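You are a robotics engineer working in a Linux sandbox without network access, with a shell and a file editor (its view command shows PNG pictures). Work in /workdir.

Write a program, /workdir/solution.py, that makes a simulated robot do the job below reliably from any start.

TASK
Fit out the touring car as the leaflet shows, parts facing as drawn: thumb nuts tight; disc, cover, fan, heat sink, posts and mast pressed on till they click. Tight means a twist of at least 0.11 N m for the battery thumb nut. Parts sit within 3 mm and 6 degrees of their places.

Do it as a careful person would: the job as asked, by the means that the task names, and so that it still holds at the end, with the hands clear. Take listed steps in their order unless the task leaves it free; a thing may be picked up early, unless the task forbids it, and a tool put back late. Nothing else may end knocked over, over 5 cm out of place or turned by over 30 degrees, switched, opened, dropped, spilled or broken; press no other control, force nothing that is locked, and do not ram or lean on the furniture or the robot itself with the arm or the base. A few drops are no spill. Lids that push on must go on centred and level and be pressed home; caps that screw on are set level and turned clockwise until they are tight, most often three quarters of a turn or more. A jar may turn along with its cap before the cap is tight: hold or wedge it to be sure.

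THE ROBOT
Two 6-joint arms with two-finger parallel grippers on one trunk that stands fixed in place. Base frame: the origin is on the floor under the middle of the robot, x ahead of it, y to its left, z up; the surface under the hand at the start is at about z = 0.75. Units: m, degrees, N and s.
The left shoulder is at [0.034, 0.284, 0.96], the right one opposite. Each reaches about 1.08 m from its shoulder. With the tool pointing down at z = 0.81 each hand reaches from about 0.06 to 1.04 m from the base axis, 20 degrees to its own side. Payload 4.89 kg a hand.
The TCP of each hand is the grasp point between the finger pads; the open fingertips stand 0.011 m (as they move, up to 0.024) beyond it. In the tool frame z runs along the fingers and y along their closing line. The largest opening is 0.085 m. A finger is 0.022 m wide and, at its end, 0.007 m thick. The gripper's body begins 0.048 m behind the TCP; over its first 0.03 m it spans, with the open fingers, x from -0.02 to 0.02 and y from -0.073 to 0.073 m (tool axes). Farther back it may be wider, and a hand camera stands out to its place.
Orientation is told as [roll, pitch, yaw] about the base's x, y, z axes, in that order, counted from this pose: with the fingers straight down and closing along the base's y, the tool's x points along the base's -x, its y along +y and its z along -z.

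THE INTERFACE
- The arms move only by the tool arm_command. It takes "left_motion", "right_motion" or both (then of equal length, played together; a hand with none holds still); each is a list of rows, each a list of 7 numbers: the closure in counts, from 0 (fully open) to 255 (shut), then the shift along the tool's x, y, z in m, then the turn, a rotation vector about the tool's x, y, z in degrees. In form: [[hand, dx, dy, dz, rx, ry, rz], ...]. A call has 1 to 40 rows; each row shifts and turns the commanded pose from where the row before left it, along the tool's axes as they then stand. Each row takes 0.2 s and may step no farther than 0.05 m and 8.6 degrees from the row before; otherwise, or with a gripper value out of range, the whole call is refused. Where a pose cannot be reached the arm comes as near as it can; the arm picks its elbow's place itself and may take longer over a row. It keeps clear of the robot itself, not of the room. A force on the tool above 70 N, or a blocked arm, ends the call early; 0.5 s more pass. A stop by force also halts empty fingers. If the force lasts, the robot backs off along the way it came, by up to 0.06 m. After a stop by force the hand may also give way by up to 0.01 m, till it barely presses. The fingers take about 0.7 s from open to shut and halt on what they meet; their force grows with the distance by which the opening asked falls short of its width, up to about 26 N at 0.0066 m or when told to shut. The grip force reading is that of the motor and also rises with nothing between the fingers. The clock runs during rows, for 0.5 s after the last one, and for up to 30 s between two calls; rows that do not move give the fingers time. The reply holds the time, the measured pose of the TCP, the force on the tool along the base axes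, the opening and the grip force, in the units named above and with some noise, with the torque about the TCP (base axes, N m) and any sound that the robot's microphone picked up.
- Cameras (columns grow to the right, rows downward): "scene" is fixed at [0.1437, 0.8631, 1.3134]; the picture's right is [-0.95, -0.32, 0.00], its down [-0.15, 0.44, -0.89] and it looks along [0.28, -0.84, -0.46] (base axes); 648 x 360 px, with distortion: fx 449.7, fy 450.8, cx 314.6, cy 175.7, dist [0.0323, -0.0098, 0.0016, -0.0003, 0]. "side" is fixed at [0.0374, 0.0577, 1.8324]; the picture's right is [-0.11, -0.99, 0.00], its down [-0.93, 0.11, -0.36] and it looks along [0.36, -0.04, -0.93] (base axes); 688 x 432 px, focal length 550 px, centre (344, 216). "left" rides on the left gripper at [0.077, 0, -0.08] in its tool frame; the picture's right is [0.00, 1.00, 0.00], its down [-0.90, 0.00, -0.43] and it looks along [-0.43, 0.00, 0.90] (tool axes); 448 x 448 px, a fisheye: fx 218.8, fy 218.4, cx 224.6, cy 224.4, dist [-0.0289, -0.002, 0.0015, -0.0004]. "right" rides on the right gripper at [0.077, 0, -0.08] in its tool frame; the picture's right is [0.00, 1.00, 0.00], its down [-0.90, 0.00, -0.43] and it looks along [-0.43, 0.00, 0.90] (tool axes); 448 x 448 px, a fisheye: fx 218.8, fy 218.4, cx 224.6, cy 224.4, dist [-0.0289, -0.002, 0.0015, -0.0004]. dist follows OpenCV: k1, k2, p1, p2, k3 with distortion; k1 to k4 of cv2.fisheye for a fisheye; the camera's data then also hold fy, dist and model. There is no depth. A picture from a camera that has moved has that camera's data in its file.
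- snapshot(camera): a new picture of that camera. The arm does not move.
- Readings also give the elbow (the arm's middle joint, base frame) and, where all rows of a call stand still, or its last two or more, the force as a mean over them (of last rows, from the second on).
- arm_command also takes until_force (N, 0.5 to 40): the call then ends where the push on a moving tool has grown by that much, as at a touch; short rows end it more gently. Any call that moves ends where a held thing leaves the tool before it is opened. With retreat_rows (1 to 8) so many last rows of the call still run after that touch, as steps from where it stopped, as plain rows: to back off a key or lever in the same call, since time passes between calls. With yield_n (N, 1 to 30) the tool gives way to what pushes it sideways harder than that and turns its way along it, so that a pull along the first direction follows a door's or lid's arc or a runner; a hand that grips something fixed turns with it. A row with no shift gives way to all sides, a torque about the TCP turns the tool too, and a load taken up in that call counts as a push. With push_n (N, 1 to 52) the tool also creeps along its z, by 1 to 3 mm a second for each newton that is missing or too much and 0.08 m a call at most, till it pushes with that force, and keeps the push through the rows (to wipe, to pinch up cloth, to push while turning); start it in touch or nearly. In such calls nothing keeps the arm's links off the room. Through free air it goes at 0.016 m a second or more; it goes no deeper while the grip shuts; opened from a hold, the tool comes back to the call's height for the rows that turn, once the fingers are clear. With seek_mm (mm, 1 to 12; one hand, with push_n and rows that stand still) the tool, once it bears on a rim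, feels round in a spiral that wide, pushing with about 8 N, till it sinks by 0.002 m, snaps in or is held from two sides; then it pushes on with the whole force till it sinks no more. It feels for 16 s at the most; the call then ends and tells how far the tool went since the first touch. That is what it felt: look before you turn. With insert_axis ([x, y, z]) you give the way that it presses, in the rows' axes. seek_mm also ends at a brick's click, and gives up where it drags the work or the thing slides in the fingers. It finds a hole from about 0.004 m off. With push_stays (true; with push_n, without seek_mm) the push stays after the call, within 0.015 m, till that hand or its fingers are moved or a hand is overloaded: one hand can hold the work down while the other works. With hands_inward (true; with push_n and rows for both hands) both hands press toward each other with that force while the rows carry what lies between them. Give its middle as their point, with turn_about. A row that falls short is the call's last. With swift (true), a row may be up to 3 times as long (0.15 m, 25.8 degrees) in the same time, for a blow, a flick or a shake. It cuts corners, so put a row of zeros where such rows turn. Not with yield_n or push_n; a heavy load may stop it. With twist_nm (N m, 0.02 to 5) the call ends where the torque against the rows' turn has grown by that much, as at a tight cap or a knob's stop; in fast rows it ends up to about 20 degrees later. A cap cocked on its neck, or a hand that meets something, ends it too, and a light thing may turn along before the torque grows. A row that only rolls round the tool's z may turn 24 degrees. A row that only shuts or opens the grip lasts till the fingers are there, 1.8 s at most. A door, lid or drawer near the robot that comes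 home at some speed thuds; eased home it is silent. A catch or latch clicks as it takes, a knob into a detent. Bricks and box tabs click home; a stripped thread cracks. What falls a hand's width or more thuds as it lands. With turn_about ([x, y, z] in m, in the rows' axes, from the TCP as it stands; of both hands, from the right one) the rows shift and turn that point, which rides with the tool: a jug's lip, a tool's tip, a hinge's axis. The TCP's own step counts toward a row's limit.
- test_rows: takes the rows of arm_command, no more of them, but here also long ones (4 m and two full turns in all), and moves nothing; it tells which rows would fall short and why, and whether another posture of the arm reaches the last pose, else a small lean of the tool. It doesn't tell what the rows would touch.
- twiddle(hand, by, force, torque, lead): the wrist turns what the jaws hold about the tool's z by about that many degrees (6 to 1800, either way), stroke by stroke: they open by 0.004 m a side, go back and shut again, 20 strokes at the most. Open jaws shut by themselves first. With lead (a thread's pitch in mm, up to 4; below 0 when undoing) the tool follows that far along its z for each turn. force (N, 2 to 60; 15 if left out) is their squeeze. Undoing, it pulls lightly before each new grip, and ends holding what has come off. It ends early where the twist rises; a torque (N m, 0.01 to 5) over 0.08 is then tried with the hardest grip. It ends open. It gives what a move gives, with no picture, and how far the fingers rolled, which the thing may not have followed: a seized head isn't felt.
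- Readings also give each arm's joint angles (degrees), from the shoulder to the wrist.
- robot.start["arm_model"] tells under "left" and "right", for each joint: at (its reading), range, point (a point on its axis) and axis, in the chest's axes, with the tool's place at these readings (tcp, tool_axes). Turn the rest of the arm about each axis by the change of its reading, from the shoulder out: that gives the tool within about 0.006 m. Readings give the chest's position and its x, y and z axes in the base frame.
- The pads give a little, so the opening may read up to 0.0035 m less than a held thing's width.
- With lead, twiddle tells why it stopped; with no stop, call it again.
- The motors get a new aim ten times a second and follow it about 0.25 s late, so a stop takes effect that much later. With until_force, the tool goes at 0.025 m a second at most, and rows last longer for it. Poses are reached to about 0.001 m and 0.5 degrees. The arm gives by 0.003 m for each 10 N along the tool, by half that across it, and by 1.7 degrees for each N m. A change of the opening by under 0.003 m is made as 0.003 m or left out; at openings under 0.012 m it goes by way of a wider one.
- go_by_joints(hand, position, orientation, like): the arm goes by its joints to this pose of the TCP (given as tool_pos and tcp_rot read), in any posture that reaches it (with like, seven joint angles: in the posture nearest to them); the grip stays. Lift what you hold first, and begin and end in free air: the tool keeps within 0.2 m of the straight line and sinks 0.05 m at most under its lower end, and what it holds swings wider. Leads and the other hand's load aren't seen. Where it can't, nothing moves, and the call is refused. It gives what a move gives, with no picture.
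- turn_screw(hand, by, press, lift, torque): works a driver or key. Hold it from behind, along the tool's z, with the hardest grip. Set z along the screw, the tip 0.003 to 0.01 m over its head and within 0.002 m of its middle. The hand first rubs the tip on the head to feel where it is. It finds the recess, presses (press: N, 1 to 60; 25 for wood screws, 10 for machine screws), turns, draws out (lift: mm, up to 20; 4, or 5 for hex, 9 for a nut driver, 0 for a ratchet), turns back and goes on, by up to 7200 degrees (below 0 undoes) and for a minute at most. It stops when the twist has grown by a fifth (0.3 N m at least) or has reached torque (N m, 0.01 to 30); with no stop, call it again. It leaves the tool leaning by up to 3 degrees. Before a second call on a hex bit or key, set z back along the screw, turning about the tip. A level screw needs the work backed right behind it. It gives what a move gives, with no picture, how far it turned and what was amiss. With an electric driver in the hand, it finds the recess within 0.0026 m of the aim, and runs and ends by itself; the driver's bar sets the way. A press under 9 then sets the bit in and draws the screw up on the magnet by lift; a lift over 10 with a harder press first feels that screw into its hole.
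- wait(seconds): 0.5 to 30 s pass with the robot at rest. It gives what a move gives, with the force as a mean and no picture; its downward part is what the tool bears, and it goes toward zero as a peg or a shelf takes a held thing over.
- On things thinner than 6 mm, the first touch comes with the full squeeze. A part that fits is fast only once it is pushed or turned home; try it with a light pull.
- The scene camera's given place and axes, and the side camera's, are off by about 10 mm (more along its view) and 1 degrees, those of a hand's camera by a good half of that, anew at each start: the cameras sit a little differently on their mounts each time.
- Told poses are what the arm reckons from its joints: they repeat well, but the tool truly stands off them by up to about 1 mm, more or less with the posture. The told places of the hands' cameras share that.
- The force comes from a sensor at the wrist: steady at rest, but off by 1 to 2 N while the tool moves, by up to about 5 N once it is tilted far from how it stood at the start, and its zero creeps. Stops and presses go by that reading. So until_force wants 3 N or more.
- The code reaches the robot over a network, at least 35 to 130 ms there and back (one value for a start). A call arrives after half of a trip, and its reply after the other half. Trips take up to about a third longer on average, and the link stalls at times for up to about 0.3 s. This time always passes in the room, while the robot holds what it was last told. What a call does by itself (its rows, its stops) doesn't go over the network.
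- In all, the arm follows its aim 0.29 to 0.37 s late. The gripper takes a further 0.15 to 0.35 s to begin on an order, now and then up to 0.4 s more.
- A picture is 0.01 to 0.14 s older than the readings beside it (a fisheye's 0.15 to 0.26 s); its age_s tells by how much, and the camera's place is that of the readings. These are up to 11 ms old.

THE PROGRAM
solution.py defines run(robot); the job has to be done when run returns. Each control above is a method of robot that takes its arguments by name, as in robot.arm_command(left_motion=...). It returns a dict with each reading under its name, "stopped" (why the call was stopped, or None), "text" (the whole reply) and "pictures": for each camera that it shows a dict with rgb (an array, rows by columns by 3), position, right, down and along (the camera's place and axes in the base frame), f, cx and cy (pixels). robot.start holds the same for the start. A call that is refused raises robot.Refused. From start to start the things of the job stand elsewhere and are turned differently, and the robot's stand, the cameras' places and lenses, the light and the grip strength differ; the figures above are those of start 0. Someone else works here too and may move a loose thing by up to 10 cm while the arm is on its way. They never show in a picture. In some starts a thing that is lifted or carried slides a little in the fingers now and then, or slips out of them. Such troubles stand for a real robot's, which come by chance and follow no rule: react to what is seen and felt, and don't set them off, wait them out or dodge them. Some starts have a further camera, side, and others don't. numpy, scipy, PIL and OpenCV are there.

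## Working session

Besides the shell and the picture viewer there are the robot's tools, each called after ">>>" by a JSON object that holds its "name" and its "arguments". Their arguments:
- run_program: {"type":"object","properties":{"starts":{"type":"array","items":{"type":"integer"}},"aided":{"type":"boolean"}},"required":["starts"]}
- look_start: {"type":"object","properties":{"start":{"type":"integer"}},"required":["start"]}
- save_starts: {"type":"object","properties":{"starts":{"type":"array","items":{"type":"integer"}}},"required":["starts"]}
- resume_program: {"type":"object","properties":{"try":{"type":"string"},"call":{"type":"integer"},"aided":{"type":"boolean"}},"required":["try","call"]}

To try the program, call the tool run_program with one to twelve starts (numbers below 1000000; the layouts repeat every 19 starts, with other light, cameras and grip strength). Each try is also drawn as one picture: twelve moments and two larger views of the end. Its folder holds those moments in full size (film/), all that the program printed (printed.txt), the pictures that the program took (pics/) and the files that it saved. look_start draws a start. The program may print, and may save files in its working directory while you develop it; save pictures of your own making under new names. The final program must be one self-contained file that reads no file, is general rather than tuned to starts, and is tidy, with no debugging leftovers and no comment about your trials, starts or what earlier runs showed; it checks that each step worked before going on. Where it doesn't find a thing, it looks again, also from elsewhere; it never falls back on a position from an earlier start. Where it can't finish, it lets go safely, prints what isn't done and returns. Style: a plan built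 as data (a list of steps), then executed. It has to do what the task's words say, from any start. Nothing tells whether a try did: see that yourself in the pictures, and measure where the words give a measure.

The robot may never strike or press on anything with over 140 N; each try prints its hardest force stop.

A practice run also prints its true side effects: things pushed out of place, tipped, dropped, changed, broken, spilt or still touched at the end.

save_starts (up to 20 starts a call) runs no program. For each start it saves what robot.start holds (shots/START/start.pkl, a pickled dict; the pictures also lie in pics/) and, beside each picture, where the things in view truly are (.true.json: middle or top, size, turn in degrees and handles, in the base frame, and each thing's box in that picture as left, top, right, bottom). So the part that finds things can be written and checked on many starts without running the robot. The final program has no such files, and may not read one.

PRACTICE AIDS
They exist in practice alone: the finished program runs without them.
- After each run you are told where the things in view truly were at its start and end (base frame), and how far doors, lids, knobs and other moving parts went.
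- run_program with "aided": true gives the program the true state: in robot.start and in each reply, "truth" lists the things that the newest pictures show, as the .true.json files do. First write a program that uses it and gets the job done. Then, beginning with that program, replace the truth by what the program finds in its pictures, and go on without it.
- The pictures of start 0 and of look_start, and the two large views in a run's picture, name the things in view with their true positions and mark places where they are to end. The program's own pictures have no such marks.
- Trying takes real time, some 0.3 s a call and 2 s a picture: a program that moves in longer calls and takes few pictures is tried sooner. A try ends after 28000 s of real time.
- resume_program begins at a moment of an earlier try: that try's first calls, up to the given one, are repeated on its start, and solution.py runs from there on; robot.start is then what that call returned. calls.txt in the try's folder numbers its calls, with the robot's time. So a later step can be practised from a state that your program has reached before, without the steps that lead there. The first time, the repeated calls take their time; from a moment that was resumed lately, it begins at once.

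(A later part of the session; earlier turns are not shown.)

```bash
cd /workdir && cat src/10_geometry.py | head -30; cat src/30_vision.py src/35_colour.py src/40_arm.py
```

```text
"""Fit out the touring car as its leaflet shows.

Every part, the car and the hand are modelled as unions of convex prisms. The hand cameras find
the models in the room, a planner picks grips that clear the surroundings, and each part is
seated by touch and then checked by eye. Lengths are in millimetres, angles in degrees and poses
are 4 x 4 matrices.
"""
from contextlib import suppress
from dataclasses import dataclass, field
from functools import cached_property, lru_cache
from itertools import product

import cv2
import numpy as np
from scipy.ndimage import gaussian_filter
from scipy.spatial.transform import Rotation

cv2.setNumThreads(1)

# ---------------------------------------------------------------------------------------------
# Poses and solids
# ---------------------------------------------------------------------------------------------

X, Y, Z = np.eye(3)
SAME = np.eye(4)


def pose_of(rotation, position):
    pose = np.eye(4)
    pose[:3, :3], pose[:3, 3] = rotation, position
# ---------------------------------------------------------------------------------------------
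# Pictures and edge fitting
# ---------------------------------------------------------------------------------------------

CAMERA_MOUNT = pose_of([[0, -0.9026, -0.4305], [1, 0, 0], [0, -0.4305, 0.9026]], (76.9, 0, -78.8))
FIELD_OF_VIEW = 0.985


def hidden(eye, points, screens):
    """Which points lie behind one of the screens, given as solids with their poses."""
    rays, depths = unit(points - eye), length(points - eye)
    behind = np.zeros(len(points), bool)
    for solid, pose in screens:
        behind |= solid.cast(moved(inverse(pose), eye), rays @ pose[:3, :3])[0] < depths - 1
    return behind


class View:
    """A picture from a hand's fisheye camera, with the pose and opening of that hand."""

    def __init__(self, picture, arm):
        axes = np.stack([picture["right"], picture["down"], picture["along"]], 1)
        rotation = Rotation.from_matrix(axes @ CAMERA_MOUNT[:3, :3].T).as_matrix()
        self.arm, self.told = arm, pose_of(rotation, 1000 * arm.read("tool_pos"))
        self.opening = round(arm.opening, 1)
        self.rgb = np.ascontiguousarray(picture["rgb"])
        self.focal = np.array([picture["f"], picture["fy"]])
        self.centre = np.array([picture["cx"], picture["cy"]])
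        self.bend = np.asarray(picture["dist"], float)

    @property
    def tool(self):
        return self.arm.base @ self.told

    @property
    def camera(self):
        return self.tool @ self.arm.mount

    @property
    def hand(self):
        return hand_solid(self.opening), self.tool

    @property
    def eye(self):
        return self.camera[:3, 3]

    def stretch(self, angle):
        square, k = angle * angle, self.bend.tolist()
        return 1 + square * (k[0] + square * (k[1] + square * (k[2] + square * k[3])))

    def project(self, points):
        x, y, z = np.moveaxis(moved(inverse(self.camera).astype(np.result_type(points, np.float32)), points), -1, 0)
        radius = np.sqrt(x * x + y * y) + 1e-6
        angle = np.minimum(np.arctan2(radius, z), 1.5)
        scale, (fx, fy), (cx, cy) = angle * self.stretch(angle) / radius, self.focal.tolist(), self.centre.tolist()
        return np.stack([cx + fx * x * scale, cy + fy * y * scale], -1)

    def rays(self, pixels):
        flat = (pixels - self.centre) / self.focal
        angle = radius = length(flat) + 1e-9
        for _ in range(4):
            angle = radius / self.stretch(angle)
        return np.c_[flat * (np.sin(angle) / radius)[:, None], np.cos(angle)] @ self.camera[:3, :3].T

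    def slopes(self, points):
        """How far each point's pixel moves for a millimetre along x, y and z: (..., 3, 2)."""
        points = points[..., None, :]
        return (self.project(points + 0.1 * np.eye(3)) - self.project(points - 0.1 * np.eye(3))) / 0.2

    def covers(self, pixels, margin=0.0):
        return length((pixels - self.centre) / self.focal) < FIELD_OF_VIEW - margin

    def sample(self, pixels, image=None):
        flat = pixels.astype(np.float32).reshape(len(pixels), -1, 2)
        image = self.rgb.astype(np.float32) if image is None else image
        values = cv2.remap(image, flat, None, cv2.INTER_LINEAR, borderMode=cv2.BORDER_REPLICATE)
        return values.reshape(pixels.shape[:-1] + image.shape[2:])


class Contour:
    """The edges of a solid that a view should show, and the picture's contrast across them."""

    STEP = 0.5

    def __init__(self, view, solid, pose, screens=(), reach=5.0):
        eye, rows = moved(inverse(pose), view.eye), solid.edges
        sight = unit(rows[:, :3] - eye)
        first, second = (sight * rows[:, 6:9]).sum(1) < 0, (sight * rows[:, 9:]).sum(1) < 0
        sharp = (rows[:, 6:9] * rows[:, 9:]).sum(1) < 0.8
        drawn = (first != second) | (sharp & first)
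        drawn &= view.covers(view.project(moved(pose, rows[:, :3])), 0.03)
        rows, sight = rows[drawn], sight[drawn]

        depth = length(rows[:, :3] - eye)
        across = np.cross(sight, rows[:, 3:6])
        probes = [solid.cast(eye, unit(sight + sign * 0.002 * unit(across))) for sign in (1, -1)]
        (left, left_prism, left_normal), (right, right_prism, right_normal) = probes
        paints = [np.where(np.isfinite(left), solid.paints[left_prism], ""),
                  np.where(np.isfinite(right), solid.paints[right_prism], "")]
        plain = paints[0] == paints[1]
        flush = plain & ((left_normal * right_normal).sum(1) > 0.8)
        keep = (np.abs(np.minimum(left, right) - depth) < 1 + 0.012 * depth) & ~flush
        keep &= length(across) > 0.3
        keep[keep] = ~hidden(view.eye, moved(pose, rows[keep, :3]), screens)

        self.view, self.local, self.plain = view, rows[keep, :3], plain[keep]
        self.paints = paints[0][keep], paints[1][keep]
        self.points = moved(pose, self.local)
        self.pixels, slopes = view.project(self.points), view.slopes(self.points)
        along = np.einsum("nk,nkj->nj", rows[keep, 3:6] @ pose[:3, :3].T, slopes)
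        self.share = np.minimum(length(along) * solid.step / 3, 1) * np.where(self.plain, 0.4, 1)
        self.along = unit(along)
        self.normal = self.along[:, ::-1] * (1, -1)
        self.pull = np.einsum("nkj,nj->nk", slopes, self.normal)
        self.find_steps(reach)

    def find_steps(self, reach):
        """Look along each edge's normal for steps in colour: their offsets and strengths."""
        offsets = np.arange(-reach - 2 * self.STEP, reach + 2.1 * self.STEP, self.STEP)
        if not len(self.pixels):
            self.offsets = self.strengths = np.zeros((0, len(offsets) - 4))
            return
        lines = self.pixels[:, None] + offsets[:, None] * self.normal[:, None]
        colours = self.view.sample(lines[:, None] + np.array([-1.2, 0, 1.2])[:, None, None]
                                   * self.along[:, None, None]).mean(1)
        contrast = length(colours[:, 2:] - colours[:, :-2])
        before, peak, after = contrast[:, :-2], contrast[:, 1:-1], contrast[:, 2:]
        bend = np.minimum(before + after - 2 * peak, -1e-6)
        self.offsets = offsets[2:-2] + self.STEP * np.clip((before - after) / (2 * bend), -0.5, 0.5)
        relative = peak / (6 + 0.06 * colours[:, 2:-2].mean(2))
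        self.strengths = np.where((peak >= before) & (peak > after), relative ** 2 / (1 + relative ** 2), 0)
        self.strengths *= np.sqrt(peak / (peak.max(1, keepdims=True) + 1e-6))

    def match(self, travel, spread_px):
        """The offset of the likeliest step from each edge once that has travelled, and its weight."""
        misses = self.offsets - travel[:, None]
        weights = self.strengths * np.exp(-0.5 * np.square(misses / spread_px))
        rows, best = np.arange(len(misses)), weights.argmax(1)
        return misses[rows, best], weights[rows, best] * self.share

    def support(self):
        """How much of the contour lies on steps in the picture, and how much there is of it."""
        return self.match(np.zeros(len(self.pixels)), 0.8)[1].sum(), self.share.sum()


def solve_steps(contours, jacobians, stiffness, pull, spreads):
    """The change of some unknowns that lays contours on the steps, against a linear prior."""
    change = np.zeros(len(stiffness))
    for spread_px in spreads:
        matrix, vector = stiffness.copy(), pull - stiffness @ change
        for contour, jacobian in zip(contours, jacobians):
            misses, weights = contour.match(jacobian @ change, spread_px)
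            weighted = jacobian.T * weights / (0.4 + 0.3 * spread_px) ** 2
            matrix += weighted @ jacobian
            vector += weighted @ misses
        change = change + np.linalg.solve(matrix + 1e-3 * np.eye(len(change)), vector)
    return change, matrix


def twist_jacobian(contour, frame):
    """Pixels across each edge for a shift (mm) along and a turn (degrees) about a frame's axes."""
    pull, arms = contour.pull @ frame[:3, :3], moved(inverse(frame), contour.points)
    return np.c_[pull, np.radians(np.cross(arms, pull))]


def twisted(pose, twist):
    return pose @ shift(*twist[:3]) @ turn(twist[3:])


def twist_between(a, b):
    relative = inverse(a) @ b
    return np.r_[relative[:3, 3], rotation_vector(relative)]


def refine(solid, pose, views, screens, spreads=(3.0, 1.5, 0.8), doubt=(10,) * 3 + (30,) * 3, axes=None):
    """Fit a pose to the edges in the views; doubt bounds its change along the axes of a frame."""
    axes = placed(pose if axes is None else axes, pose[:3, 3])
    stiffness, frame, held = np.diag(1 / np.square(doubt)), axes, inverse(axes) @ pose
    for spread_px in spreads:
        contours = [Contour(view, solid, frame @ held, screens(view), 2 * spread_px + 1) for view in views]
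        change, _ = solve_steps(contours, [twist_jacobian(c, frame) for c in contours], stiffness,
                                stiffness @ twist_between(frame, axes), spread_px * np.array([1, 0.8, 0.7, 0.7]))
        frame = twisted(frame, change)
    return frame @ held


# ---------------------------------------------------------------------------------------------
# Colours: how much likelier a pixel is to show a paint than whatever lies behind it
# ---------------------------------------------------------------------------------------------

# Each paint's red, green and blue as multiples of the board's in the same camera, how deeply it
# falls into shade, and its gloss.
PAINTS = {
    "amber": (1.18, 0.59, 0.22, 0.43, 0.17), "black": (0.30, 0.29, 0.28, 0.29, 0.16),
    "blue": (0.42, 0.74, 1.30, 0.23, 0.11), "brass": (1.63, 1.18, 0.35, 0.45, 0.18),
    "coral": (1.38, 0.39, 0.31, 0.33, 0.17), "cream": (1.23, 1.11, 0.93, 0.31, 0.32),
    "foam": (0.70, 0.67, 0.69, 0.27, 0.06), "green": (0.38, 0.88, 0.48, 0.22, 0.19),
    "ivory": (1.23, 1.09, 0.97, 0.27, 0.48), "orange": (1.59, 0.82, 0.31, 0.17, 0.19),
    "purple": (0.60, 0.24, 0.73, 0.42, 0.07), "red": (1.50, 0.27, 0.23, 0.29, 0.09),
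    "ruby": (1.29, 0.15, 0.08, 0.54, 0.21), "shade": (0.39, 0.33, 0.30, 0.63, 0.32),
    "steel": (0.96, 0.94, 0.84, 0.28, 0.38), "teal": (0.35, 1.03, 1.04, 0.26, 0.19),
    "white": (1.56, 1.42, 1.32, 0.21, 0.25), "yellow": (1.47, 1.15, 0.17, 0.42, 0.17),
}
GAMMA = 2.2
DAYLIGHT = np.array((1.08, 1.0, 0.95))
RANDOM = np.random.default_rng(0)


def colour_codes(colours):
    levels = np.clip(colours, 0, 255).astype(np.uint16) >> 3
    return levels[..., 0] << 10 | levels[..., 1] << 5 | levels[..., 2]


def density(colours):
    """How often each colour code turns up among some colours, smoothed."""
    counts = np.bincount(colour_codes(colours), minlength=1 << 15).astype(np.float32)
    return gaussian_filter(counts.reshape(32, 32, 32), 0.6, mode="nearest").ravel() / max(len(colours), 1)


class Backdrop:
    """What a view would show of the bench and some things: a coarse map of depth and of surface."""

    CELL = 4
    SURFACES = OTHER, WOOD, MAT, BOARD, CAR, FIXTURE, LEAFLET = range(7)

    def __init__(self, view, things):
        rows, columns = (np.arange((self.CELL - 1) / 2, size, self.CELL) for size in view.rgb.shape[:2])
        pixels = np.stack(np.meshgrid(columns, rows), -1).reshape(-1, 2)
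        rays = view.rays(pixels)
        on_board, on_table = (view.eye + rays * ((z - view.eye[2]) / np.minimum(rays[:, 2:], -1e-3))
                              for z in (0, TABLE_TOP))
        surfaces = np.select([within(on_board, BOARD), within(on_table, MAT), within(on_table, TABLE)],
                             [self.BOARD, self.MAT, self.WOOD], self.OTHER)
        depths = np.where(view.covers(pixels, 0.02), np.inf, 0)
        own = {CAR: self.CAR, FIXTURES: self.FIXTURE, LEAFLET: self.LEAFLET}
        for solid, pose in things + [view.hand]:
            eye, local = moved(inverse(pose), view.eye), rays @ pose[:3, :3]
            distance = solid.cast(eye, local)[0]
            surfaces[distance < depths] = own.get(solid, self.OTHER)
            depths = np.where(np.isfinite(distance) & (solid is BIN), 0, np.minimum(depths, distance))
        self.surfaces = surfaces.reshape(len(rows), -1).astype(np.uint8)
        self.depths = depths.reshape(len(rows), -1).astype(np.float32)

    def full_size(self, cells):
        return np.repeat(np.repeat(cells, self.CELL, 0), self.CELL, 1)


class Palette:
    """How the paints and the bench's surfaces look in one camera, learnt from its own views."""

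    def __init__(self, views, things):
        backdrops = [Backdrop(view, things) for view in views]
        colours = np.array([view.rgb[2::Backdrop.CELL, 2::Backdrop.CELL] for view in views])
        surfaces = np.array([np.where(backdrop.depths > 0, backdrop.surfaces, -1) for backdrop in backdrops])
        self.board = np.median(colours[surfaces == Backdrop.BOARD], 0)
        self.surfaces = []
        for surface in Backdrop.SURFACES:
            seen = colours[surfaces == surface]
            shaded = seen * RANDOM.uniform(0.5, 1.1, (len(seen), 1))
            self.surfaces.append(0.8 * density(seen) + 0.2 * density(shaded) + 1e-5)
        self.paints = np.array([self.painted(*paint) for paint in PAINTS.values()])

    def painted(self, red, green, blue, shading, gloss, count=20000):
        light = 1.25 * np.exp(-RANDOM.gamma(2, shading, (count, 1)))
        shine = DAYLIGHT * RANDOM.gamma(2, gloss, (count, 1))
        tinted = light * (np.power((red, green, blue), GAMMA) + shine ** GAMMA) ** (1 / GAMMA)
        return density(self.board * tinted * RANDOM.lognormal(0, 0.03, (count, 3)) + RANDOM.normal(0, 4, (count, 3)))


def ridge_maps(rgb, count=8):
    """For edges that run in each of some directions, how near each pixel is to one: from 0 to 255."""
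    image = cv2.GaussianBlur(rgb.astype(np.float32), (0, 0), 0.9)
    across, down = cv2.Sobel(image, -1, 1, 0, ksize=1), cv2.Sobel(image, -1, 0, 1, ksize=1)
    xx, xy, yy = (cv2.transform(a * b, np.ones((1, 3))) for a, b in ((across, across), (across, down), (down, down)))
    contrast = np.sqrt(xx + yy)
    sharp = np.maximum(contrast - 0.7 * cv2.blur(contrast, (7, 7)), 0) / (3 + 0.03 * image.mean(2))
    strength, heading = sharp ** 2 / (1 + sharp ** 2), np.arctan2(2 * xy, xx - yy) / 2
    maps = [strength * np.square(np.square(np.square(np.sin(heading - angle)))) for angle in
            np.float32(np.arange(count) * np.pi / count)]
    return np.uint8([np.minimum(cv2.GaussianBlur(m, (0, 0), 1.2) * 380, 255) for m in maps])


class Evidence:
    """One view, weighed pixel by pixel against the bench as it would look without the part sought."""

    def __init__(self, view, things):
        self.view, self.palette, self.codes = view, view.arm.palette, colour_codes(view.rgb)
        backdrop, nearby = Backdrop(view, things), np.ones((3, 3), np.uint8)
        self.depths = backdrop.full_size(cv2.erode(backdrop.depths, nearby))
        self.usual = np.max([backdrop.full_size(cv2.dilate(np.uint8(backdrop.surfaces == surface), nearby))
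                             * table[self.codes] for surface, table in enumerate(self.palette.surfaces)], 0)
        self.ridges = ridge_maps(view.rgb)

    def set_aside(self, solid, pose):
        """Leave out the pixels that a known part accounts for."""
        pixels = self.view.project(moved(pose, solid.cloud)).round().astype(np.int32)
        mask = cv2.fillConvexPoly(np.zeros(self.depths.shape, np.uint8), cv2.convexHull(pixels), 1)
        self.depths[cv2.dilate(mask, np.ones((3, 3), np.uint8)) > 0] = 0

    def lookup(self, points):
        """The points' pixels and their indices, whether the points can be seen, and their distances."""
        (height, width), pixels = self.codes.shape, self.view.project(points) + 0.5
        index = np.int32(pixels[..., 1].clip(0, height - 1)) * width + np.int32(pixels[..., 0].clip(0, width - 1))
        eye = self.view.eye.astype(points.dtype)
        rays = points - eye
        distances, low = length(rays), points[..., 2] < -1
        seen = distances < self.depths.take(index) + 3
        seen[low] &= ~within(eye - rays[low] * (eye[2] / rays[low][:, 2:]), BOARD)
        return pixels, index, seen, distances

    def weigh(self, points, paints):
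        """The log odds that points have these paints, whether they can be seen, and their distances."""
        _, index, seen, distances = self.lookup(points)
        odds = self.palette.paints[paints, self.codes.take(index)] / self.usual.take(index)
        return np.log(np.minimum(0.12 + odds, 20)), seen, distances

    def trace(self, points, runs):
        """How well short runs of edge show in the view, and their lengths there."""
        pixels, index, seen, _ = self.lookup(points)
        runs = self.view.project(points + runs) + 0.5 - pixels
        count = len(self.ridges)
        headings = np.int32(np.arctan2(runs[:, 1], runs[:, 0]) * (count / np.pi) + count + 0.5) % count
        return self.ridges.take(headings * self.codes.size + index) / 255, length(runs) * seen
# ---------------------------------------------------------------------------------------------
# The arms
# ---------------------------------------------------------------------------------------------

HAND_DOWN = turn(Y, 180)
TRUNK = Solid([box("dark", (-200, 150), 1100, (0, 960))])
ROW_SHIFT, ROW_TURN, ROW_COUNT = 45.0, 8.2, 40


class Trouble(Exception):
    """Something did not go as planned."""


def signed_angle(a, b, axis):
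    return np.degrees(np.arctan2(np.cross(a, b) @ axis, a @ b - (a @ axis) * (b @ axis)))


def wrapped(angle, middle=0.0):
    return (angle - middle + 180) % 360 - 180 + middle


class Linkage:
    """The six joints of an arm in the base frame, kept in the posture that they start in."""

    def __init__(self, model, chest):
        self.used = used = [i for i, (low, high) in enumerate(model["range"]) if high > low]
        self.angles, self.ranges = np.array(model["at"])[used], np.array(model["range"])[used]
        self.axes = unit(np.array(model["axis"])[used] @ chest[:3, :3].T)
        self.points = moved(chest, 1000 * np.array(model["point"])[used])
        self.tool = chest @ pose_of(np.transpose(model["tool_axes"]), 1000 * np.array(model["tcp"]))
        self.wrist = self.points[4] + self.axes[4] * ((self.points[5] - self.points[4]) @ self.axes[4])

    def joint(self, index, change):
        return shift(*self.points[index]) @ turn(self.axes[index], change) @ shift(*-self.points[index])

    def solve(self, tool, slack):
        """The joint angles for a tool pose and the places of elbow and wrist, or None."""
        axes, points, motion = self.axes, self.points, tool @ inverse(self.tool)
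        up, across, wrist = axes[0], axes[1], moved(motion, self.wrist)
        reach = (wrist - points[0]) * (1, 1, 0)
        aside = (self.wrist - points[0]) @ across / length(reach)
        if abs(aside) > 0.8:
            return None
        ahead = np.cross(across, Z)
        first = signed_angle(ahead, reach, up) - up[2] * np.degrees(np.arcsin(aside))
        swung = inverse(self.joint(0, first)) @ motion
        last_axis = swung[:3, :3] @ axes[5]
        fifth_axis = unit(np.cross(across, last_axis)) * np.sign(np.cross(across, axes[5]) @ axes[4])
        pitch = signed_angle(axes[4], fifth_axis, across)
        fourth_point = moved(swung, self.wrist) + turn(across, pitch)[:3, :3] @ (points[3] - self.wrist)
        upper, lower, span = (v - (v @ across) * across for v in
                              (points[2] - points[1], points[3] - points[2], fourth_point - points[1]))
        cosine = (span @ span - upper @ upper - lower @ lower) / (2 * length(upper) * length(lower))
        if abs(cosine) > 0.99 - slack / 500:
            return None
        third = np.degrees(np.arccos(cosine)) - signed_angle(upper, lower, across)
        second = signed_angle(upper + turn(across, third)[:3, :3] @ lower, span, across)
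        levelled = inverse(turn(across, pitch)) @ swung
        fifth = signed_angle(axes[5], levelled[:3, :3] @ axes[5], axes[4])
        sixth = signed_angle(axes[4], (inverse(turn(axes[4], fifth)) @ levelled)[:3, :3] @ axes[4], axes[5])
        changes = np.array([first, second, third, second + third - pitch, fifth, sixth])
        angles = wrapped(self.angles + changes, self.ranges.mean(1))
        if (angles < self.ranges[:, 0] + slack).any() or (angles > self.ranges[:, 1] - slack).any():
            return None
        elbow = moved(self.joint(1, second), points[2])
        return angles, np.vstack([moved(self.joint(0, first), np.array([elbow, fourth_point])), wrist])


class Arm:
    """One arm with its hand and camera. Its poses are in the bench's frame, as it sees that."""

    def __init__(self, robot, side):
        self.robot, self.side, self.reading = robot, side, robot.start
        chest = pose_of(np.transpose(robot.start["chest axes"]), 1000 * np.array(robot.start["chest position"]))
        self.linkage = Linkage(robot.start["arm_model"][side], chest)
        self.base, self.mount, self.palette = SAME, CAMERA_MOUNT, None
        self.counts, self.snaps = counts_for(self.opening), 0

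    def read(self, name):
        return np.array(self.reading[f"{self.side}_{name}"], float)

    @property
    def tool(self):
        rotation = Rotation.from_euler("xyz", self.read("tcp_rot"), degrees=True).as_matrix()
        return self.base @ pose_of(rotation, 1000 * self.read("tool_pos")) @ HAND_DOWN

    @property
    def opening(self):
        return 1000 * float(self.read("width"))

    def posture(self, tool, slack=6):
        """The joint angles for a tool pose and the places of elbow and wrist, or None."""
        solution = self.linkage.solve(inverse(self.base) @ tool, slack)
        return solution and (solution[0], moved(self.base, solution[1]))

    @property
    def angles(self):
        return self.read("joint angles")[self.linkage.used]

    def rows(self, way, stride=ROW_SHIFT):
        rows, here = [], self.tool
        for there in way:
            twist = twist_between(here, there)
            count = int(np.ceil(max(length(twist[:3]) / stride, length(twist[3:]) / ROW_TURN, 1e-9)))
            for done in np.arange(count) / count:
                step = twist[:3] @ turn(twist[3:], done)[:3, :3] / count / 1000
                rows.append([self.counts, *step.tolist(), *(twist[3:] / count).tolist()])
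            here = there
        return rows

    def still(self, count):
        return [[self.counts] + [0.0] * 6] * count

    def call(self, control, **arguments):
        """Use one of the robot's controls, and tell why it was stopped, if it was."""
        try:
            self.reading = control(**arguments)
        except self.robot.Refused as refusal:
            raise Trouble(f"the robot refused: {refusal}") from refusal
        self.snaps += "snap" in str(self.reading.get("heard"))
        DEBUG(self, arguments)
        return self.reading["stopped"]

    def send(self, rows, **options):
        for start in range(0, len(rows), ROW_COUNT):
            motion = {f"{self.side}_motion": rows[start:start + ROW_COUNT]}
            if self.call(self.robot.arm_command, **motion, **options):
                break
        return self.reading["stopped"]

    def follow(self, way, stride=ROW_SHIFT):
        """Go through free air along the poses of a way."""
        stopped = self.send(self.rows(way, stride) + self.still(1))
        if stopped or length((self.tool - way[-1])[:3, 3]) > 6:
            raise Trouble(f"the {self.side} arm did not arrive: {stopped or 'it fell short'}")

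    def feel(self, *way, force=4, stride=4):
        """Go along a way, but stop at a touch; tell how far its end is then."""
        self.send(self.rows(way, stride) + self.still(1), until_force=force)
        return length((self.tool - way[-1])[:3, 3])

    def push(self, force, way=(), **options):
        """Press straight down, on the spot or along a way."""
        rows = self.rows(way, 3) if way else self.still(6)
        self.send(rows, push_n=force, insert_axis=(-self.tool[2, :3]).tolist(), **options)

    def set_opening(self, opening):
        self.counts = counts_for(opening)
        self.send(self.still(3))

    def twiddle(self, degrees, torque, lead):
        """Screw on what is between the fingers, and tell why that ended early, if it did."""
        stopped = self.call(self.robot.twiddle, hand=self.side, by=degrees, torque=torque, lead=lead)
        self.counts = counts_for(self.opening)
        return stopped

    def picture(self):
        return View(self.robot.snapshot(camera=self.side)["pictures"][self.side], self)
```

```bash
cd /workdir && cat src/45_search.py src/50_planning.py
```

```text
# ---------------------------------------------------------------------------------------------
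# Finding parts
# ---------------------------------------------------------------------------------------------

SIGHT_LINES = Rotation.random(150, random_state=0).apply(Z)
FACES_UP = [SAME, turn(X, 180), turn(X, 90), turn(X, -90), turn(Y, 90), turn(Y, -90)]
# The share of its edges that a find needs, a view's say against a mark, and the seeds for each part.
SEARCH_ROUNDS = (0.57, 2, 1), (0.55, 2, 2), (0.5, 1, 2), (0.44, 0.4, 3), (0.42, 0.2, 4), (0.36, 1, 4)


class Skin:
    """Points on a kind's faces and edges, and the directions from which each is in sight."""

    def __init__(self, kind, count):
        solid = kind.solid
        self.step = step = round(np.sqrt(solid.skin(solid.step)[0][:, 6].sum() / count), 1)
        rows, paints = solid.skin(step)
        self.points, self.normals, self.areas = np.float32(rows[:, :3]), np.float32(rows[:, 3:6]), rows[:, 6]
        self.paints = np.array([list(PAINTS).index(paint) for paint in paints])
        self.open = self.in_sight(solid, self.points) | (SIGHT_LINES @ self.normals.T < 0.05)

        rows = np.float32([[*(a + share * (b - a)), *((b - a) / len(shares)), *first, *second]
                           for prism in solid.prisms for a, b, first, second in prism.edges() if length(b - a) > 0.6
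                           for shares in [spread(length(b - a) / (1.3 * step))] for share in shares])
        rows = rows[solid.outermost(rows[:, :3], -0.3)]
        self.rims, self.runs, self.faces = rows[:, :3], rows[:, 3:6], (rows[:, 6:9], rows[:, 9:])
        self.sharp = (self.faces[0] * self.faces[1]).sum(1) < 0.8
        self.rims_open = self.in_sight(solid, self.rims + 0.7 * unit(sum(self.faces)))

    @staticmethod
    def in_sight(solid, points):
        return np.array([~hidden(500 * line, points, [(solid, SAME)]) for line in SIGHT_LINES])

    def likeness(self, poses, evidence):
        """For each pose, the summed log odds of the pixels that the part would cover, and their number."""
        rotations, places = np.float32(poses[:, :3, :3]), np.float32(poses[:, None, :3, 3])
        points = self.points @ rotations.transpose(0, 2, 1) + places
        total = count = 0
        for witness in evidence:
            odds, seen, distances = witness.weigh(points, self.paints)
            eyes = ((np.float32(witness.view.eye) - places) @ rotations)[:, 0]
            facing = np.maximum(eyes @ self.normals.T - (self.points * self.normals).sum(1), 0)
            pixels = facing * (seen & self.open[(eyes @ SIGHT_LINES.T).argmax(1)]) / distances ** 3
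            weights = self.areas * witness.view.focal.prod()
            total, count = total + (pixels * odds) @ weights, count + pixels @ weights
        return total, count

    def score(self, poses, evidence, doubt):
        """How well each pose agrees with the colours and edges in the views; doubt is what an edge costs."""
        rotations, places = np.float32(poses[:, :3, :3]), np.float32(poses[:, None, :3, 3])
        points, runs = (rows @ rotations.transpose(0, 2, 1) for rows in (self.rims, self.runs))
        points += places
        total = self.likeness(poses, evidence)[0] / 25
        for witness in evidence:
            eyes = ((np.float32(witness.view.eye) - places) @ rotations)[:, 0]
            first, second = (eyes @ normals.T > (self.rims * normals).sum(1) for normals in self.faces)
            drawn = ((first != second) | (self.sharp & first)) & self.rims_open[(eyes @ SIGHT_LINES.T).argmax(1)]
            shown, lengths = witness.trace(points[drawn], runs[drawn])
            total += np.bincount(np.nonzero(drawn)[0], (shown - doubt) * lengths, len(poses))
        return total


skin_of = lru_cache(maxsize=None)(Skin)


def alike(kind, a, b):
    """The angle between two poses of a part, leaving out the turns that keep its shape."""
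    return min(angle_between(a @ like, b) for like in kind.turns)


def distinct(kind, poses):
    kept = []
    for pose in poses:
        if all(alike(kind, pose, other) > 12 or length((pose - other)[:3, 3]) > 3 for other in kept):
            kept.append(pose)
    return kept


@lru_cache(maxsize=None)
def resting_turns(kind):
    """The distinct ways in which a part can lie with one of its axes upright."""
    turns = [turn(Z, heading) @ face_up for heading, face_up in product(range(0, 360, 20), FACES_UP)]
    return np.array(distinct(kind, [pose for pose in turns
                                    if kind is MAST or np.ptp(moved(pose, kind.solid.corners)[:, 2]) < 62]))


def squared(kind, pose):
    """The like pose of a round part in which its x axis is level."""
    if kind.axis is None:
        return pose
    level = np.cross(pose[:3, :3] @ kind.axis, Z)
    return pose @ turn(kind.axis, signed_angle(X, level @ pose[:3, :3], kind.axis)) if length(level) > 0.2 else pose


def lettered(kind, pose, views):
    """The like pose of a round part in which its lettering lies where the views show it."""
    angles = np.arange(-180, 180)
    normals = np.c_[np.sin(np.radians(angles)), 0 * angles, np.cos(np.radians(angles))]
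    letters = np.any([(angles >= start) & (angles <= end) for start, end in kind.lettering], 0)
    rows = np.array([-11, -10, -6.5, -5.5, -4.5, -3.5, 1, 2])
    points, votes = moved(pose, 18 * normals[:, None] + rows[:, None] * Y), np.zeros(len(angles))
    for view in views:
        red, green, _ = np.moveaxis(view.sample(view.project(points)), -1, 0)
        plain = [0, 1, -2, -1]
        contrast = (red[:, 2:-2].mean(1) - red[:, plain].mean(1)) / ((green - red)[:, plain].mean(1) + 20)
        facing = (unit(view.eye - points[:, 4]) * (normals @ pose[:3, :3].T)).sum(1)
        clear = (facing > 0.3) & ((green - red)[:, plain].mean(1) > 15) & ~hidden(view.eye, points[:, 4], [view.hand])
        votes += clear * facing * (np.clip(contrast / 0.3, 0, 1) - 0.4)
    scores = np.array([votes @ np.roll(letters, angle) for angle in angles])
    best = angles[scores > scores.max() - 0.8]
    return pose @ turn(Y, np.degrees(np.angle(np.exp(1j * np.radians(best)).sum())))


@dataclass
class Fit:
    """A pose with what speaks for it: the log odds of its pixels and the edges found, and their counts."""
    pose: np.ndarray
    odds: float
    pixels: float
    found: float
    edges: float

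    @property
    def score(self):
        return self.odds / 25 + 2.5 * self.found - 1.15 * self.edges

    @property
    def support(self):
        return self.found / (self.edges + 10) * (self.odds > 0)


@dataclass
class Finder:
    """Fits a kind of part to some views, among known things and on a floor of known heights."""
    kind: Kind
    evidence: list
    things: list
    floor: object = ground

    def gaps_below(self, poses):
        points = np.vstack([skin_of(self.kind, 250).points, self.kind.solid.corners])
        points = points @ poses[:, :3, :3].transpose(0, 2, 1) + poses[:, None, :3, 3]
        return (points[..., 2] - self.floor(points)).min(1)

    def climb(self, poses, steps, doubt, tries=10):
        """Improve each pose by random steps that shrink; tell the poses, the best first."""
        skin, count = skin_of(self.kind, 250), len(poses)
        levers = np.array([length(np.cross(skin.points, axis)).max() for axis in (X, Y, Z)])
        for step in steps:
            trials = np.repeat(poses, tries, 0)
            twists = RANDOM.normal(0, step, (len(trials), 6)) * (RANDOM.random((len(trials), 6)) < 0.5)
            twists[::tries] = 0
            trials[:, :3, 3] += (trials[:, :3, :3] @ twists[:, :3, None])[..., 0]
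            trials[:, :3, :3] = trials[:, :3, :3] @ Rotation.from_rotvec(twists[:, 3:] / levers).as_matrix()
            gaps = self.gaps_below(trials)
            trials[:, 2, 3] -= np.where(np.arange(len(trials)) % tries > tries / 3, gaps, np.minimum(gaps, 0))
            scores = skin.score(trials, self.evidence, doubt).reshape(count, tries)
            poses = trials[np.arange(count) * tries + scores.argmax(1)]
        return poses[np.argsort(-scores.max(1))]

    def likely_poses(self, place, count):
        """Some poses near a place that fit the views, the best first."""
        turns, radius = resting_turns(self.kind), self.kind.solid.radius
        poses, step = np.repeat(turns, 700 // len(turns), 0), 2.5 + 0.1 * radius
        poses[:, :3, 3] = place + RANDOM.normal(0, 2 + 0.2 * radius, (len(poses), 3))
        poses[:, 2, 3] -= self.gaps_below(poses)
        scores = skin_of(self.kind, 250).score(poses, self.evidence, 0.1).reshape(len(turns), -1)
        poses = poses.reshape(len(turns), -1, 4, 4)[np.arange(len(turns)), scores.argmax(1)]
        poses = self.climb(poses[np.argsort(-scores.max(1))[:4 * count]], np.geomspace(step, step / 2, 6), 0.1)
        return self.climb(poses[:count], np.geomspace(step * 0.7, 0.4, 22), 0.25)

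    def polish(self, pose, spreads=(2.0, 1.2, 0.8), **bounds):
        """Lay a pose on the edges in the views, and judge it."""
        def screens(view):
            return self.things + [view.hand, (BOARD_TOP, SAME)]

        solid, views = self.kind.solid, [witness.view for witness in self.evidence]
        pose = refine(solid, pose, views, screens, spreads, **bounds)
        (odds,), (pixels,) = skin_of(self.kind, 1200).likeness(pose[None], self.evidence)
        found, edges = np.sum([Contour(view, solid, pose, screens(view), 2).support() for view in views], 0)
        return Fit(pose, odds, pixels, found, edges)

    def locate(self, expected):
        """The best fit near an expected pose, after comparing it with the same shape turned over and about."""
        kind = self.kind
        poses = distinct(kind, self.likely_poses(expected[:3, 3], 8))[:3]
        turned = distinct(kind, [poses[0] @ spin @ face_up for face_up in FACES_UP for spin in FOUR_WAYS])[1:]
        poses += list(self.climb(np.array(turned), np.geomspace(2, 0.4, 8), 0.3)[:3])
        return max(map(self.polish, distinct(kind, poses) + [expected]), key=lambda fit: fit.score)

    def in_fingers(self, tool, hold):
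        """The hold on a part as one view shows it: the pads leave it free to slide and turn between them."""
        expected, pads = tool @ inverse(hold), tool @ shift(z=15)
        poses = np.array([pads @ shift(x, 0, z) @ turn(Y, angle) @ inverse(pads) @ expected for x, z, angle in
                          product(np.arange(-10, 11, 2), np.arange(-4, 15, 2), range(-40, 41, 8))])
        scores = skin_of(self.kind, 250).score(poses, self.evidence, 0.25)
        usual, *others = (self.polish(pose, doubt=(3, 0.3, 3, 0.5, 8, 0.5), axes=tool)
                          for pose in [expected] + distinct(self.kind, poses[np.argsort(-scores)[:12]])[:3])
        fit = max([usual] + [fit for fit in others if fit.score > usual.score + 6], key=lambda fit: fit.score)
        x, _, z, _, angle, _ = twist_between(pads, fit.pose @ inverse(expected) @ pads)
        across, along = 0.79 * x + 0.61 * z, 0.79 * z - 0.61 * x
        slid = np.hypot(np.hypot(across / 1.3, along / 4), angle / 6) > 1
        note(f"      hand: {fit.support:.2f} usual={fit is usual} across {across:.1f} along {along:.1f} turn {angle:.1f} slid={slid}")
        return inverse(fit.pose) @ tool if slid and fit.support > 0.25 else hold


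def witnesses(evidence, place, count):
    """The views that show a place best."""
    def merit(witness):
        *_, seen, distances = witness.lookup(place + 12 * np.array([0 * X, X, -X, Y, -Y]))
        return seen.mean() / distances[0] ** 2

    return [witness for witness in sorted(evidence, key=merit, reverse=True)[:count] if merit(witness) > 0]


def overlaps(kind, pose, things):
    """Whether a part in this pose would stand partly inside something else."""
    points = moved(pose, skin_of(kind, 250).points)
    return any((solid.clearance(moved(inverse(other), points)) < -2).mean() > 0.06 for solid, other in things)


def plan_grid(xs, ys, z):
    return np.stack(np.meshgrid(xs, ys, [z], indexing="ij"), -1)[:, :, 0]


def mark_maps(evidence, paints, dissent, floor, step=3.0):
    """A plan of the table and how strongly the views show each paint there; dissent caps one view's say against."""
    plan = plan_grid(np.arange(*TABLE[0], step), np.arange(-380, TABLE[1][1] + 20, step), 0)
    indices, heights, maps = np.array([list(PAINTS).index(paint) for paint in paints]), floor(plan + 200 * Z), []
    for height in (6, 18, 45):
        plan[..., 2] = heights + height
        votes, counts = np.zeros((len(paints), *plan.shape[:2]), np.float32), np.ones(plan.shape[:2], np.float32)
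        for witness in evidence:
            near = length(plan - witness.view.eye) < 400
            odds, seen, _ = witness.weigh(np.float32(plan[near]), indices[:, None])
            votes[:, near] += seen * np.maximum(odds, -dissent)
            counts[near] += seen
        maps.append(np.maximum(votes / counts, 0))
    plan[..., 2] = heights + 10
    return plan, dict(zip(paints, np.max(maps, 0)))


def peaks(votes, size):
    """The cells of the strongest patches of about a size (in cells) on a map."""
    smooth = cv2.GaussianBlur(votes, (0, 0), size / 4)
    cells = np.argwhere((smooth == cv2.dilate(smooth, np.ones((2 * int(size / 2) + 1,) * 2))) & (smooth > 0.02))
    return sorted(map(tuple, cells), key=lambda cell: -smooth[cell])[:20]


def find_parts(scene, views, floor=ground, rounds=SEARCH_ROUNDS):
    """Give the missing parts the poses that explain the most of the views, the plainest finds first."""
    evidence, queue, tried = [Evidence(view, scene.things()) for view in views], [], []

    def consider(kind, place):
        tried.append((kind, place))
        finder = Finder(kind, witnesses(evidence, place, 5), scene.things(), floor)
        if finder.evidence:
            queue.append((finder.polish(finder.likely_poses(place, 5)[0], (1.5, 0.8)), kind, finder.evidence))

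    for least, dissent, seeds in rounds:
        missing = [part for part in scene.parts if part.pose is None]
        kinds = [part.kind for part in missing]
        if not kinds:
            break
        plan, maps = mark_maps(evidence, sorted({paint for kind in kinds for paint in kind.marks}), dissent, floor)
        for kind in dict.fromkeys(kinds):
            for paint in kind.marks[:seeds]:
                places = [plan[cell] for cell in peaks(maps[paint], kind.solid.radius / 3)]
                places = [place for place in places if all(k is not kind or length(place - p) > 9 for k, p in tried)]
                for place in places[:kinds.count(kind) * seeds]:
                    consider(kind, place)
        doubtful = []
        while queue:
            entry = fit, kind, near = queue.pop(int(np.argmax([entry[0].score for entry in queue])))
            part = next((part for part in missing if part.kind is kind and part.pose is None), None)
            left = skin_of(kind, 1200).likeness(fit.pose[None], near)[1][0] / (fit.pixels + 1)
            if part is None or left < 0.5 or overlaps(kind, fit.pose, scene.things()):
                continue
            if any(length(fit.pose[:3, 3] - place) < 8 for place in part.mirages):
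                continue
            if fit.support < least:
                doubtful.append(entry)
                continue
            part.pose = fit.pose
            for witness in evidence:
                witness.set_aside(kind.solid, fit.pose)
        queue += doubtful
# ---------------------------------------------------------------------------------------------
# Keeping clear: the scene as points, routes and viewpoints
# ---------------------------------------------------------------------------------------------

CLOUD_LEVELS = (0, 48, 1.5), (48, 115, 4.0), (115, 330, 10.0)
DETOURS = sorted(product(range(0, 280, 20), (0, 70, 150)), key=sum)
ARM_RADIUS = 68.0


@dataclass(eq=False)
class Part:
    """One part and where it was last seen, with the places and the grips that have come to nothing."""
    kind: Kind
    pose: np.ndarray = None
    fitted: bool = False
    mirages: list = field(default_factory=list)
    bad_grips: list = field(default_factory=list)

    @property
    def place(self):
        return self.pose[:3, 3]


@dataclass
class Scene:
    parts: list
    leaflet: np.ndarray = None

    def things(self, without=None):
        """Everything that stands on the bench, as solids with their poses."""
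        fixed = [(CAR, SAME), (FIXTURES, SAME), (BIN, SAME), (LEAFLET, self.leaflet)]
        loose = [(part.kind.solid, part.pose) for part in self.parts if part is not without]
        return [(solid, pose) for solid, pose in fixed + loose if pose is not None]

    def cloud(self, centre, without=None, levels=CLOUD_LEVELS):
        """Points on the bench and its things, the sparser the farther they are from a centre."""
        (x0, x1), (y0, y1) = BOARD
        points = [moved(pose, solid.cloud) for solid, pose in self.things(without)]
        points += [np.linspace((*a, 0), (*b, 0), 600) for a, b in
                   (((x0, y0), (x1, y0)), ((x0, y1), (x1, y1)), ((x0, y0), (x0, y1)), ((x1, y0), (x1, y1)))]
        points, chosen = np.vstack(points), []
        for near, far, step in levels:
            steps = np.arange(-far, far, step)
            floor = centre + np.stack(np.meshgrid(steps, steps, [0]), -1).reshape(-1, 3)
            floor[:, 2] = ground(floor)
            ring = np.vstack([points, floor])
            distance = length(ring - centre)
            ring = ring[(distance >= near) & (distance < far)]
            chosen.append(ring[np.unique(np.floor(ring / step) @ (1, 2e3, 4e6), return_index=True)[1]])
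        return np.vstack(chosen).astype(np.float32)

    def tops(self, without=None):
        """A floor that has the broad tops of the things as well, for points that are not far below them."""
        heights = np.full((700, 500), TABLE_TOP, np.float32)

        def cells(points):
            return tuple(np.int32(points[..., i] / 2 + size / 2).clip(0, size - 1)
                         for i, size in enumerate(heights.shape))

        for solid, pose in self.things(without):
            if solid not in (BIN, LEAFLET):
                points = moved(pose, solid.cloud)
                np.maximum.at(heights, cells(points), points[:, 2])
        heights = cv2.erode(cv2.dilate(heights, np.ones((2, 2))), np.ones((4, 4)))

        def floor(points):
            top = heights[cells(points)]
            return np.maximum(np.where(points[..., 2] > top - 15, top, TABLE_TOP), ground(points))

        return floor


def headroom(tool, cloud, blocks, margin):
    """How far the hand can advance from a pose before it comes within a margin of a cloud."""
    x, y, z = moved(inverse(tool).astype(np.float32), cloud).T
    y, least = np.abs(y), np.inf
    near = (np.abs(x) < 115) & (y < 90)
    x, y, z = x[near], y[near], z[near]
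    for x0, x1, y0, y1, front, extra in blocks.tolist():
        room = margin + extra
        inside = (x > x0 - room) & (x < x1 + room) & (y > y0 - room) & (y < y1 + room)
        least = min(least, z[inside].min(initial=np.inf) - front - min(margin, 1 + margin ** 2 / 12) - extra)
    return least


def lean_of(tool):
    """The tilt that takes a hand from pointing straight down to this pose, as a rotation vector."""
    axis = np.cross(-Z, tool[:3, 2])
    return unit(axis) * np.degrees(np.arctan2(length(axis), -tool[2, 2]))


def spin_of(tool):
    return signed_angle(-X, (turn(lean_of(tool), -1) @ tool)[:3, 0], Z)


def hand_pose(place, spin, lean=(0, 0, 0)):
    return placed(turn(lean) @ turn(Z, spin) @ HAND_DOWN, place)


def raised(pose, height):
    return shift(z=height) @ pose


def sweep(start, end, spin):
    """Poses from one to another, close together, the hand spinning by so many degrees."""
    leans, first = np.array([lean_of(start), lean_of(end)]), spin_of(start)
    count = max(length(end[:3, 3] - start[:3, 3]) / 22, np.hypot(spin, length(leans[1] - leans[0])) / 8, 1)
    return [hand_pose(start[:3, 3] + share * (end - start)[:3, 3], first + share * spin,
                      leans[0] + share * (leans[1] - leans[0]))
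            for share in np.linspace(0, 1, int(np.ceil(count)) + 1)[1:]]


class Planner:
    """Finds poses and ways for one arm that keep it off the scene, the wall and the other arm."""

    def __init__(self, scene, arm, other):
        self.scene, self.arm, self.other = scene, arm, other

    def joints(self, tool, beside=None):
        """The joint angles for a pose in which the arm's links are free, or None."""
        posture = self.arm.posture(tool)
        if posture is None:
            return None
        angles, (elbow, forearm, wrist) = posture
        links = np.vstack([np.linspace(elbow, forearm, 5), (forearm + wrist) / 2, wrist])
        gaps = [links[:, 0] - WALL_X, links[:, 2] - 40, BIN.clearance(links),
                TRUNK.clearance(moved(inverse(self.arm.base), links))]
        if self.scene.leaflet is not None:
            gaps.append(LEAFLET.clearance(moved(inverse(self.scene.leaflet), links)))
        if beside is not None:
            gaps.append(length(np.vstack([links, tool[:3, 3]])[:, None] - beside) - ARM_RADIUS)
        return angles if min(gap.min() for gap in gaps) > ARM_RADIUS else None

    def other_links(self):
        tool = self.other.tool
        elbow, forearm, wrist = self.other.posture(tool, slack=-4)[1]
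        return np.vstack([np.linspace(elbow, forearm, 5), np.linspace(wrist, tool[:3, 3], 4),
                          (tool @ self.other.mount)[:3, 3]])

    def route(self, goal, load=None):
        """The lowest free way to a pose. A load is a part with the hand's pose in its frame."""
        start, blocks = self.arm.tool, hand_blocks(self.arm.opening, self.arm.opening)
        if load:
            corners = moved(inverse(load[1]), load[0].kind.solid.corners)
            low, high = corners.min(0), corners.max(0)
            blocks = np.vstack([blocks, (low[0], high[0], 0, max(-low[1], high[1]), high[2], 0)])
        middle = (start[:3, 3] + goal[:3, 3]) / 2
        reach = length(goal[:3, 3] - middle) + 330
        cloud = self.scene.cloud(middle, load and load[0], [(0, reach, 7.0)])
        beside, last = self.other_links(), self.joints(goal)
        if last is None:
            raise Trouble("the pose is out of reach")
        expected = (last - self.arm.angles) @ (self.arm.linkage.axes[:, 2] * (1, 0, 0, 0, 0, 1))
        spin = wrapped(spin_of(goal) - spin_of(start), expected)

        def free(way, margin):
            for pose in way:
                away = min(length(pose[:3, 3] - end[:3, 3]) for end in (start, goal))
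                if away > 3 and (self.joints(pose, beside) is None
                                 or headroom(pose, cloud, blocks, min(margin, away / 3)) < 0):
                    return False
            return True

        direct = sweep(start, goal, spin)
        if free(direct, 10):
            return direct
        for margin, (rise, inward) in product((10, 1), DETOURS):
            height = min(start[2, 3], goal[2, 3]) + rise
            up, over = (shift(0, inward * (end[1, 3] < 60), max(height - end[2, 3], 0)) @ end for end in (start, goal))
            legs = sweep(start, up, 0), sweep(up, over, spin), sweep(over, goal, 0)
            if free(legs[2], margin) and free(legs[0], margin) and free(legs[1], 10):
                return sum(legs if margin > 1 else [leg + leg[-1:] * 2 for leg in legs], [])
        raise Trouble("there is no free way")

    def approach(self, goal, standoff):
        """A free way to a pose from which the hand can advance straight to a goal."""
        for more in (0, 30, 70, 120):
            with suppress(Trouble):
                return self.route(goal @ shift(z=-standoff - more))
        raise Trouble("there is no free way")

    def rub(self, part, tool, opening):
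        """A measure of how far a part and the hand on it would reach into their surroundings after some shifts."""
        cloud, blocks = self.scene.cloud(part.place, part), hand_blocks(opening, opening)
        near = cloud[length(cloud - part.place) < part.kind.solid.radius + 70]

        def depth(offset):
            points = moved(inverse(part.pose), near - offset)
            points = points[length(points) < part.kind.solid.radius + 2]
            return max(-part.kind.solid.clearance(points).min(initial=0),
                       min(-headroom(shift(*offset) @ tool, cloud, blocks, 0.3), 5))

        start = depth(0 * Z)
        return lambda offsets: max(map(depth, offsets)) - start

    def way_out(self, part):
        """The way to lift a part that has just been gripped: straight up, unless something stands over it."""
        tool = self.arm.tool
        rub = self.rub(part, tool, self.arm.opening)
        slopes = [unit(spin[:3, 0] + rise * Z) for rise, spin in product((1.5, 0.5, 0.08), ANY_WAY[::2])]
        for offset in [20 * Z, -30 * tool[:3, 2]] + [reach * slope for reach in (20, 45) for slope in slopes]:
            if rub(np.vstack([np.linspace(offset / 8, offset, 8), offset + np.outer(range(6, 70, 6), Z)])) < 0.8:
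                return shift(*offset) @ tool
        return raised(tool, 20)

    def effort(self, tool, angles):
        """What it takes to get to a pose with these joint angles, in about seconds."""
        return np.abs(angles - self.arm.angles).max() / 40 + length(tool[:3, 3] - self.arm.tool[:3, 3]) / 400

    def viewpoints(self, target, size, nearest, slants, part):
        """Hand poses that show a place of some size, or a part there, from no nearer than a distance."""
        cloud = self.scene.cloud(target, levels=[(0, 130, 5.0), (130, 430, 10.0)])
        screens = self.scene.things(part)
        blocks, beside = hand_blocks(WIDE_OPEN, WIDE_OPEN), self.other_links()
        sight, found = turn(Y, -18)[:3, 2], []
        spots = target + size * np.array([0 * X, X / 2, -X / 2, Y / 2, -Y / 2])
        for spin, slant in product(range(0, 360, 30), slants):
            facing = turn(Z, spin) @ HAND_DOWN @ turn(Y, 18 - slant)
            for distance in nearest + np.array([0, 18, 40, 70, 110]):
                tool = placed(facing, target - facing[:3, :3] @ (distance * sight + CAMERA_MOUNT[:3, 3]))
                angles = self.joints(tool, beside) if headroom(tool, cloud, blocks, 9) > 3 else None
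                if angles is not None:
                    eye = (tool @ CAMERA_MOUNT)[:3, 3]
                    found.append(Viewpoint(tool, angles, eye, 1 - hidden(eye, spots, screens).mean()))
                    break
        return found


@dataclass(eq=False)
class Viewpoint:
    tool: np.ndarray
    angles: np.ndarray
    eye: np.ndarray
    in_sight: float
```

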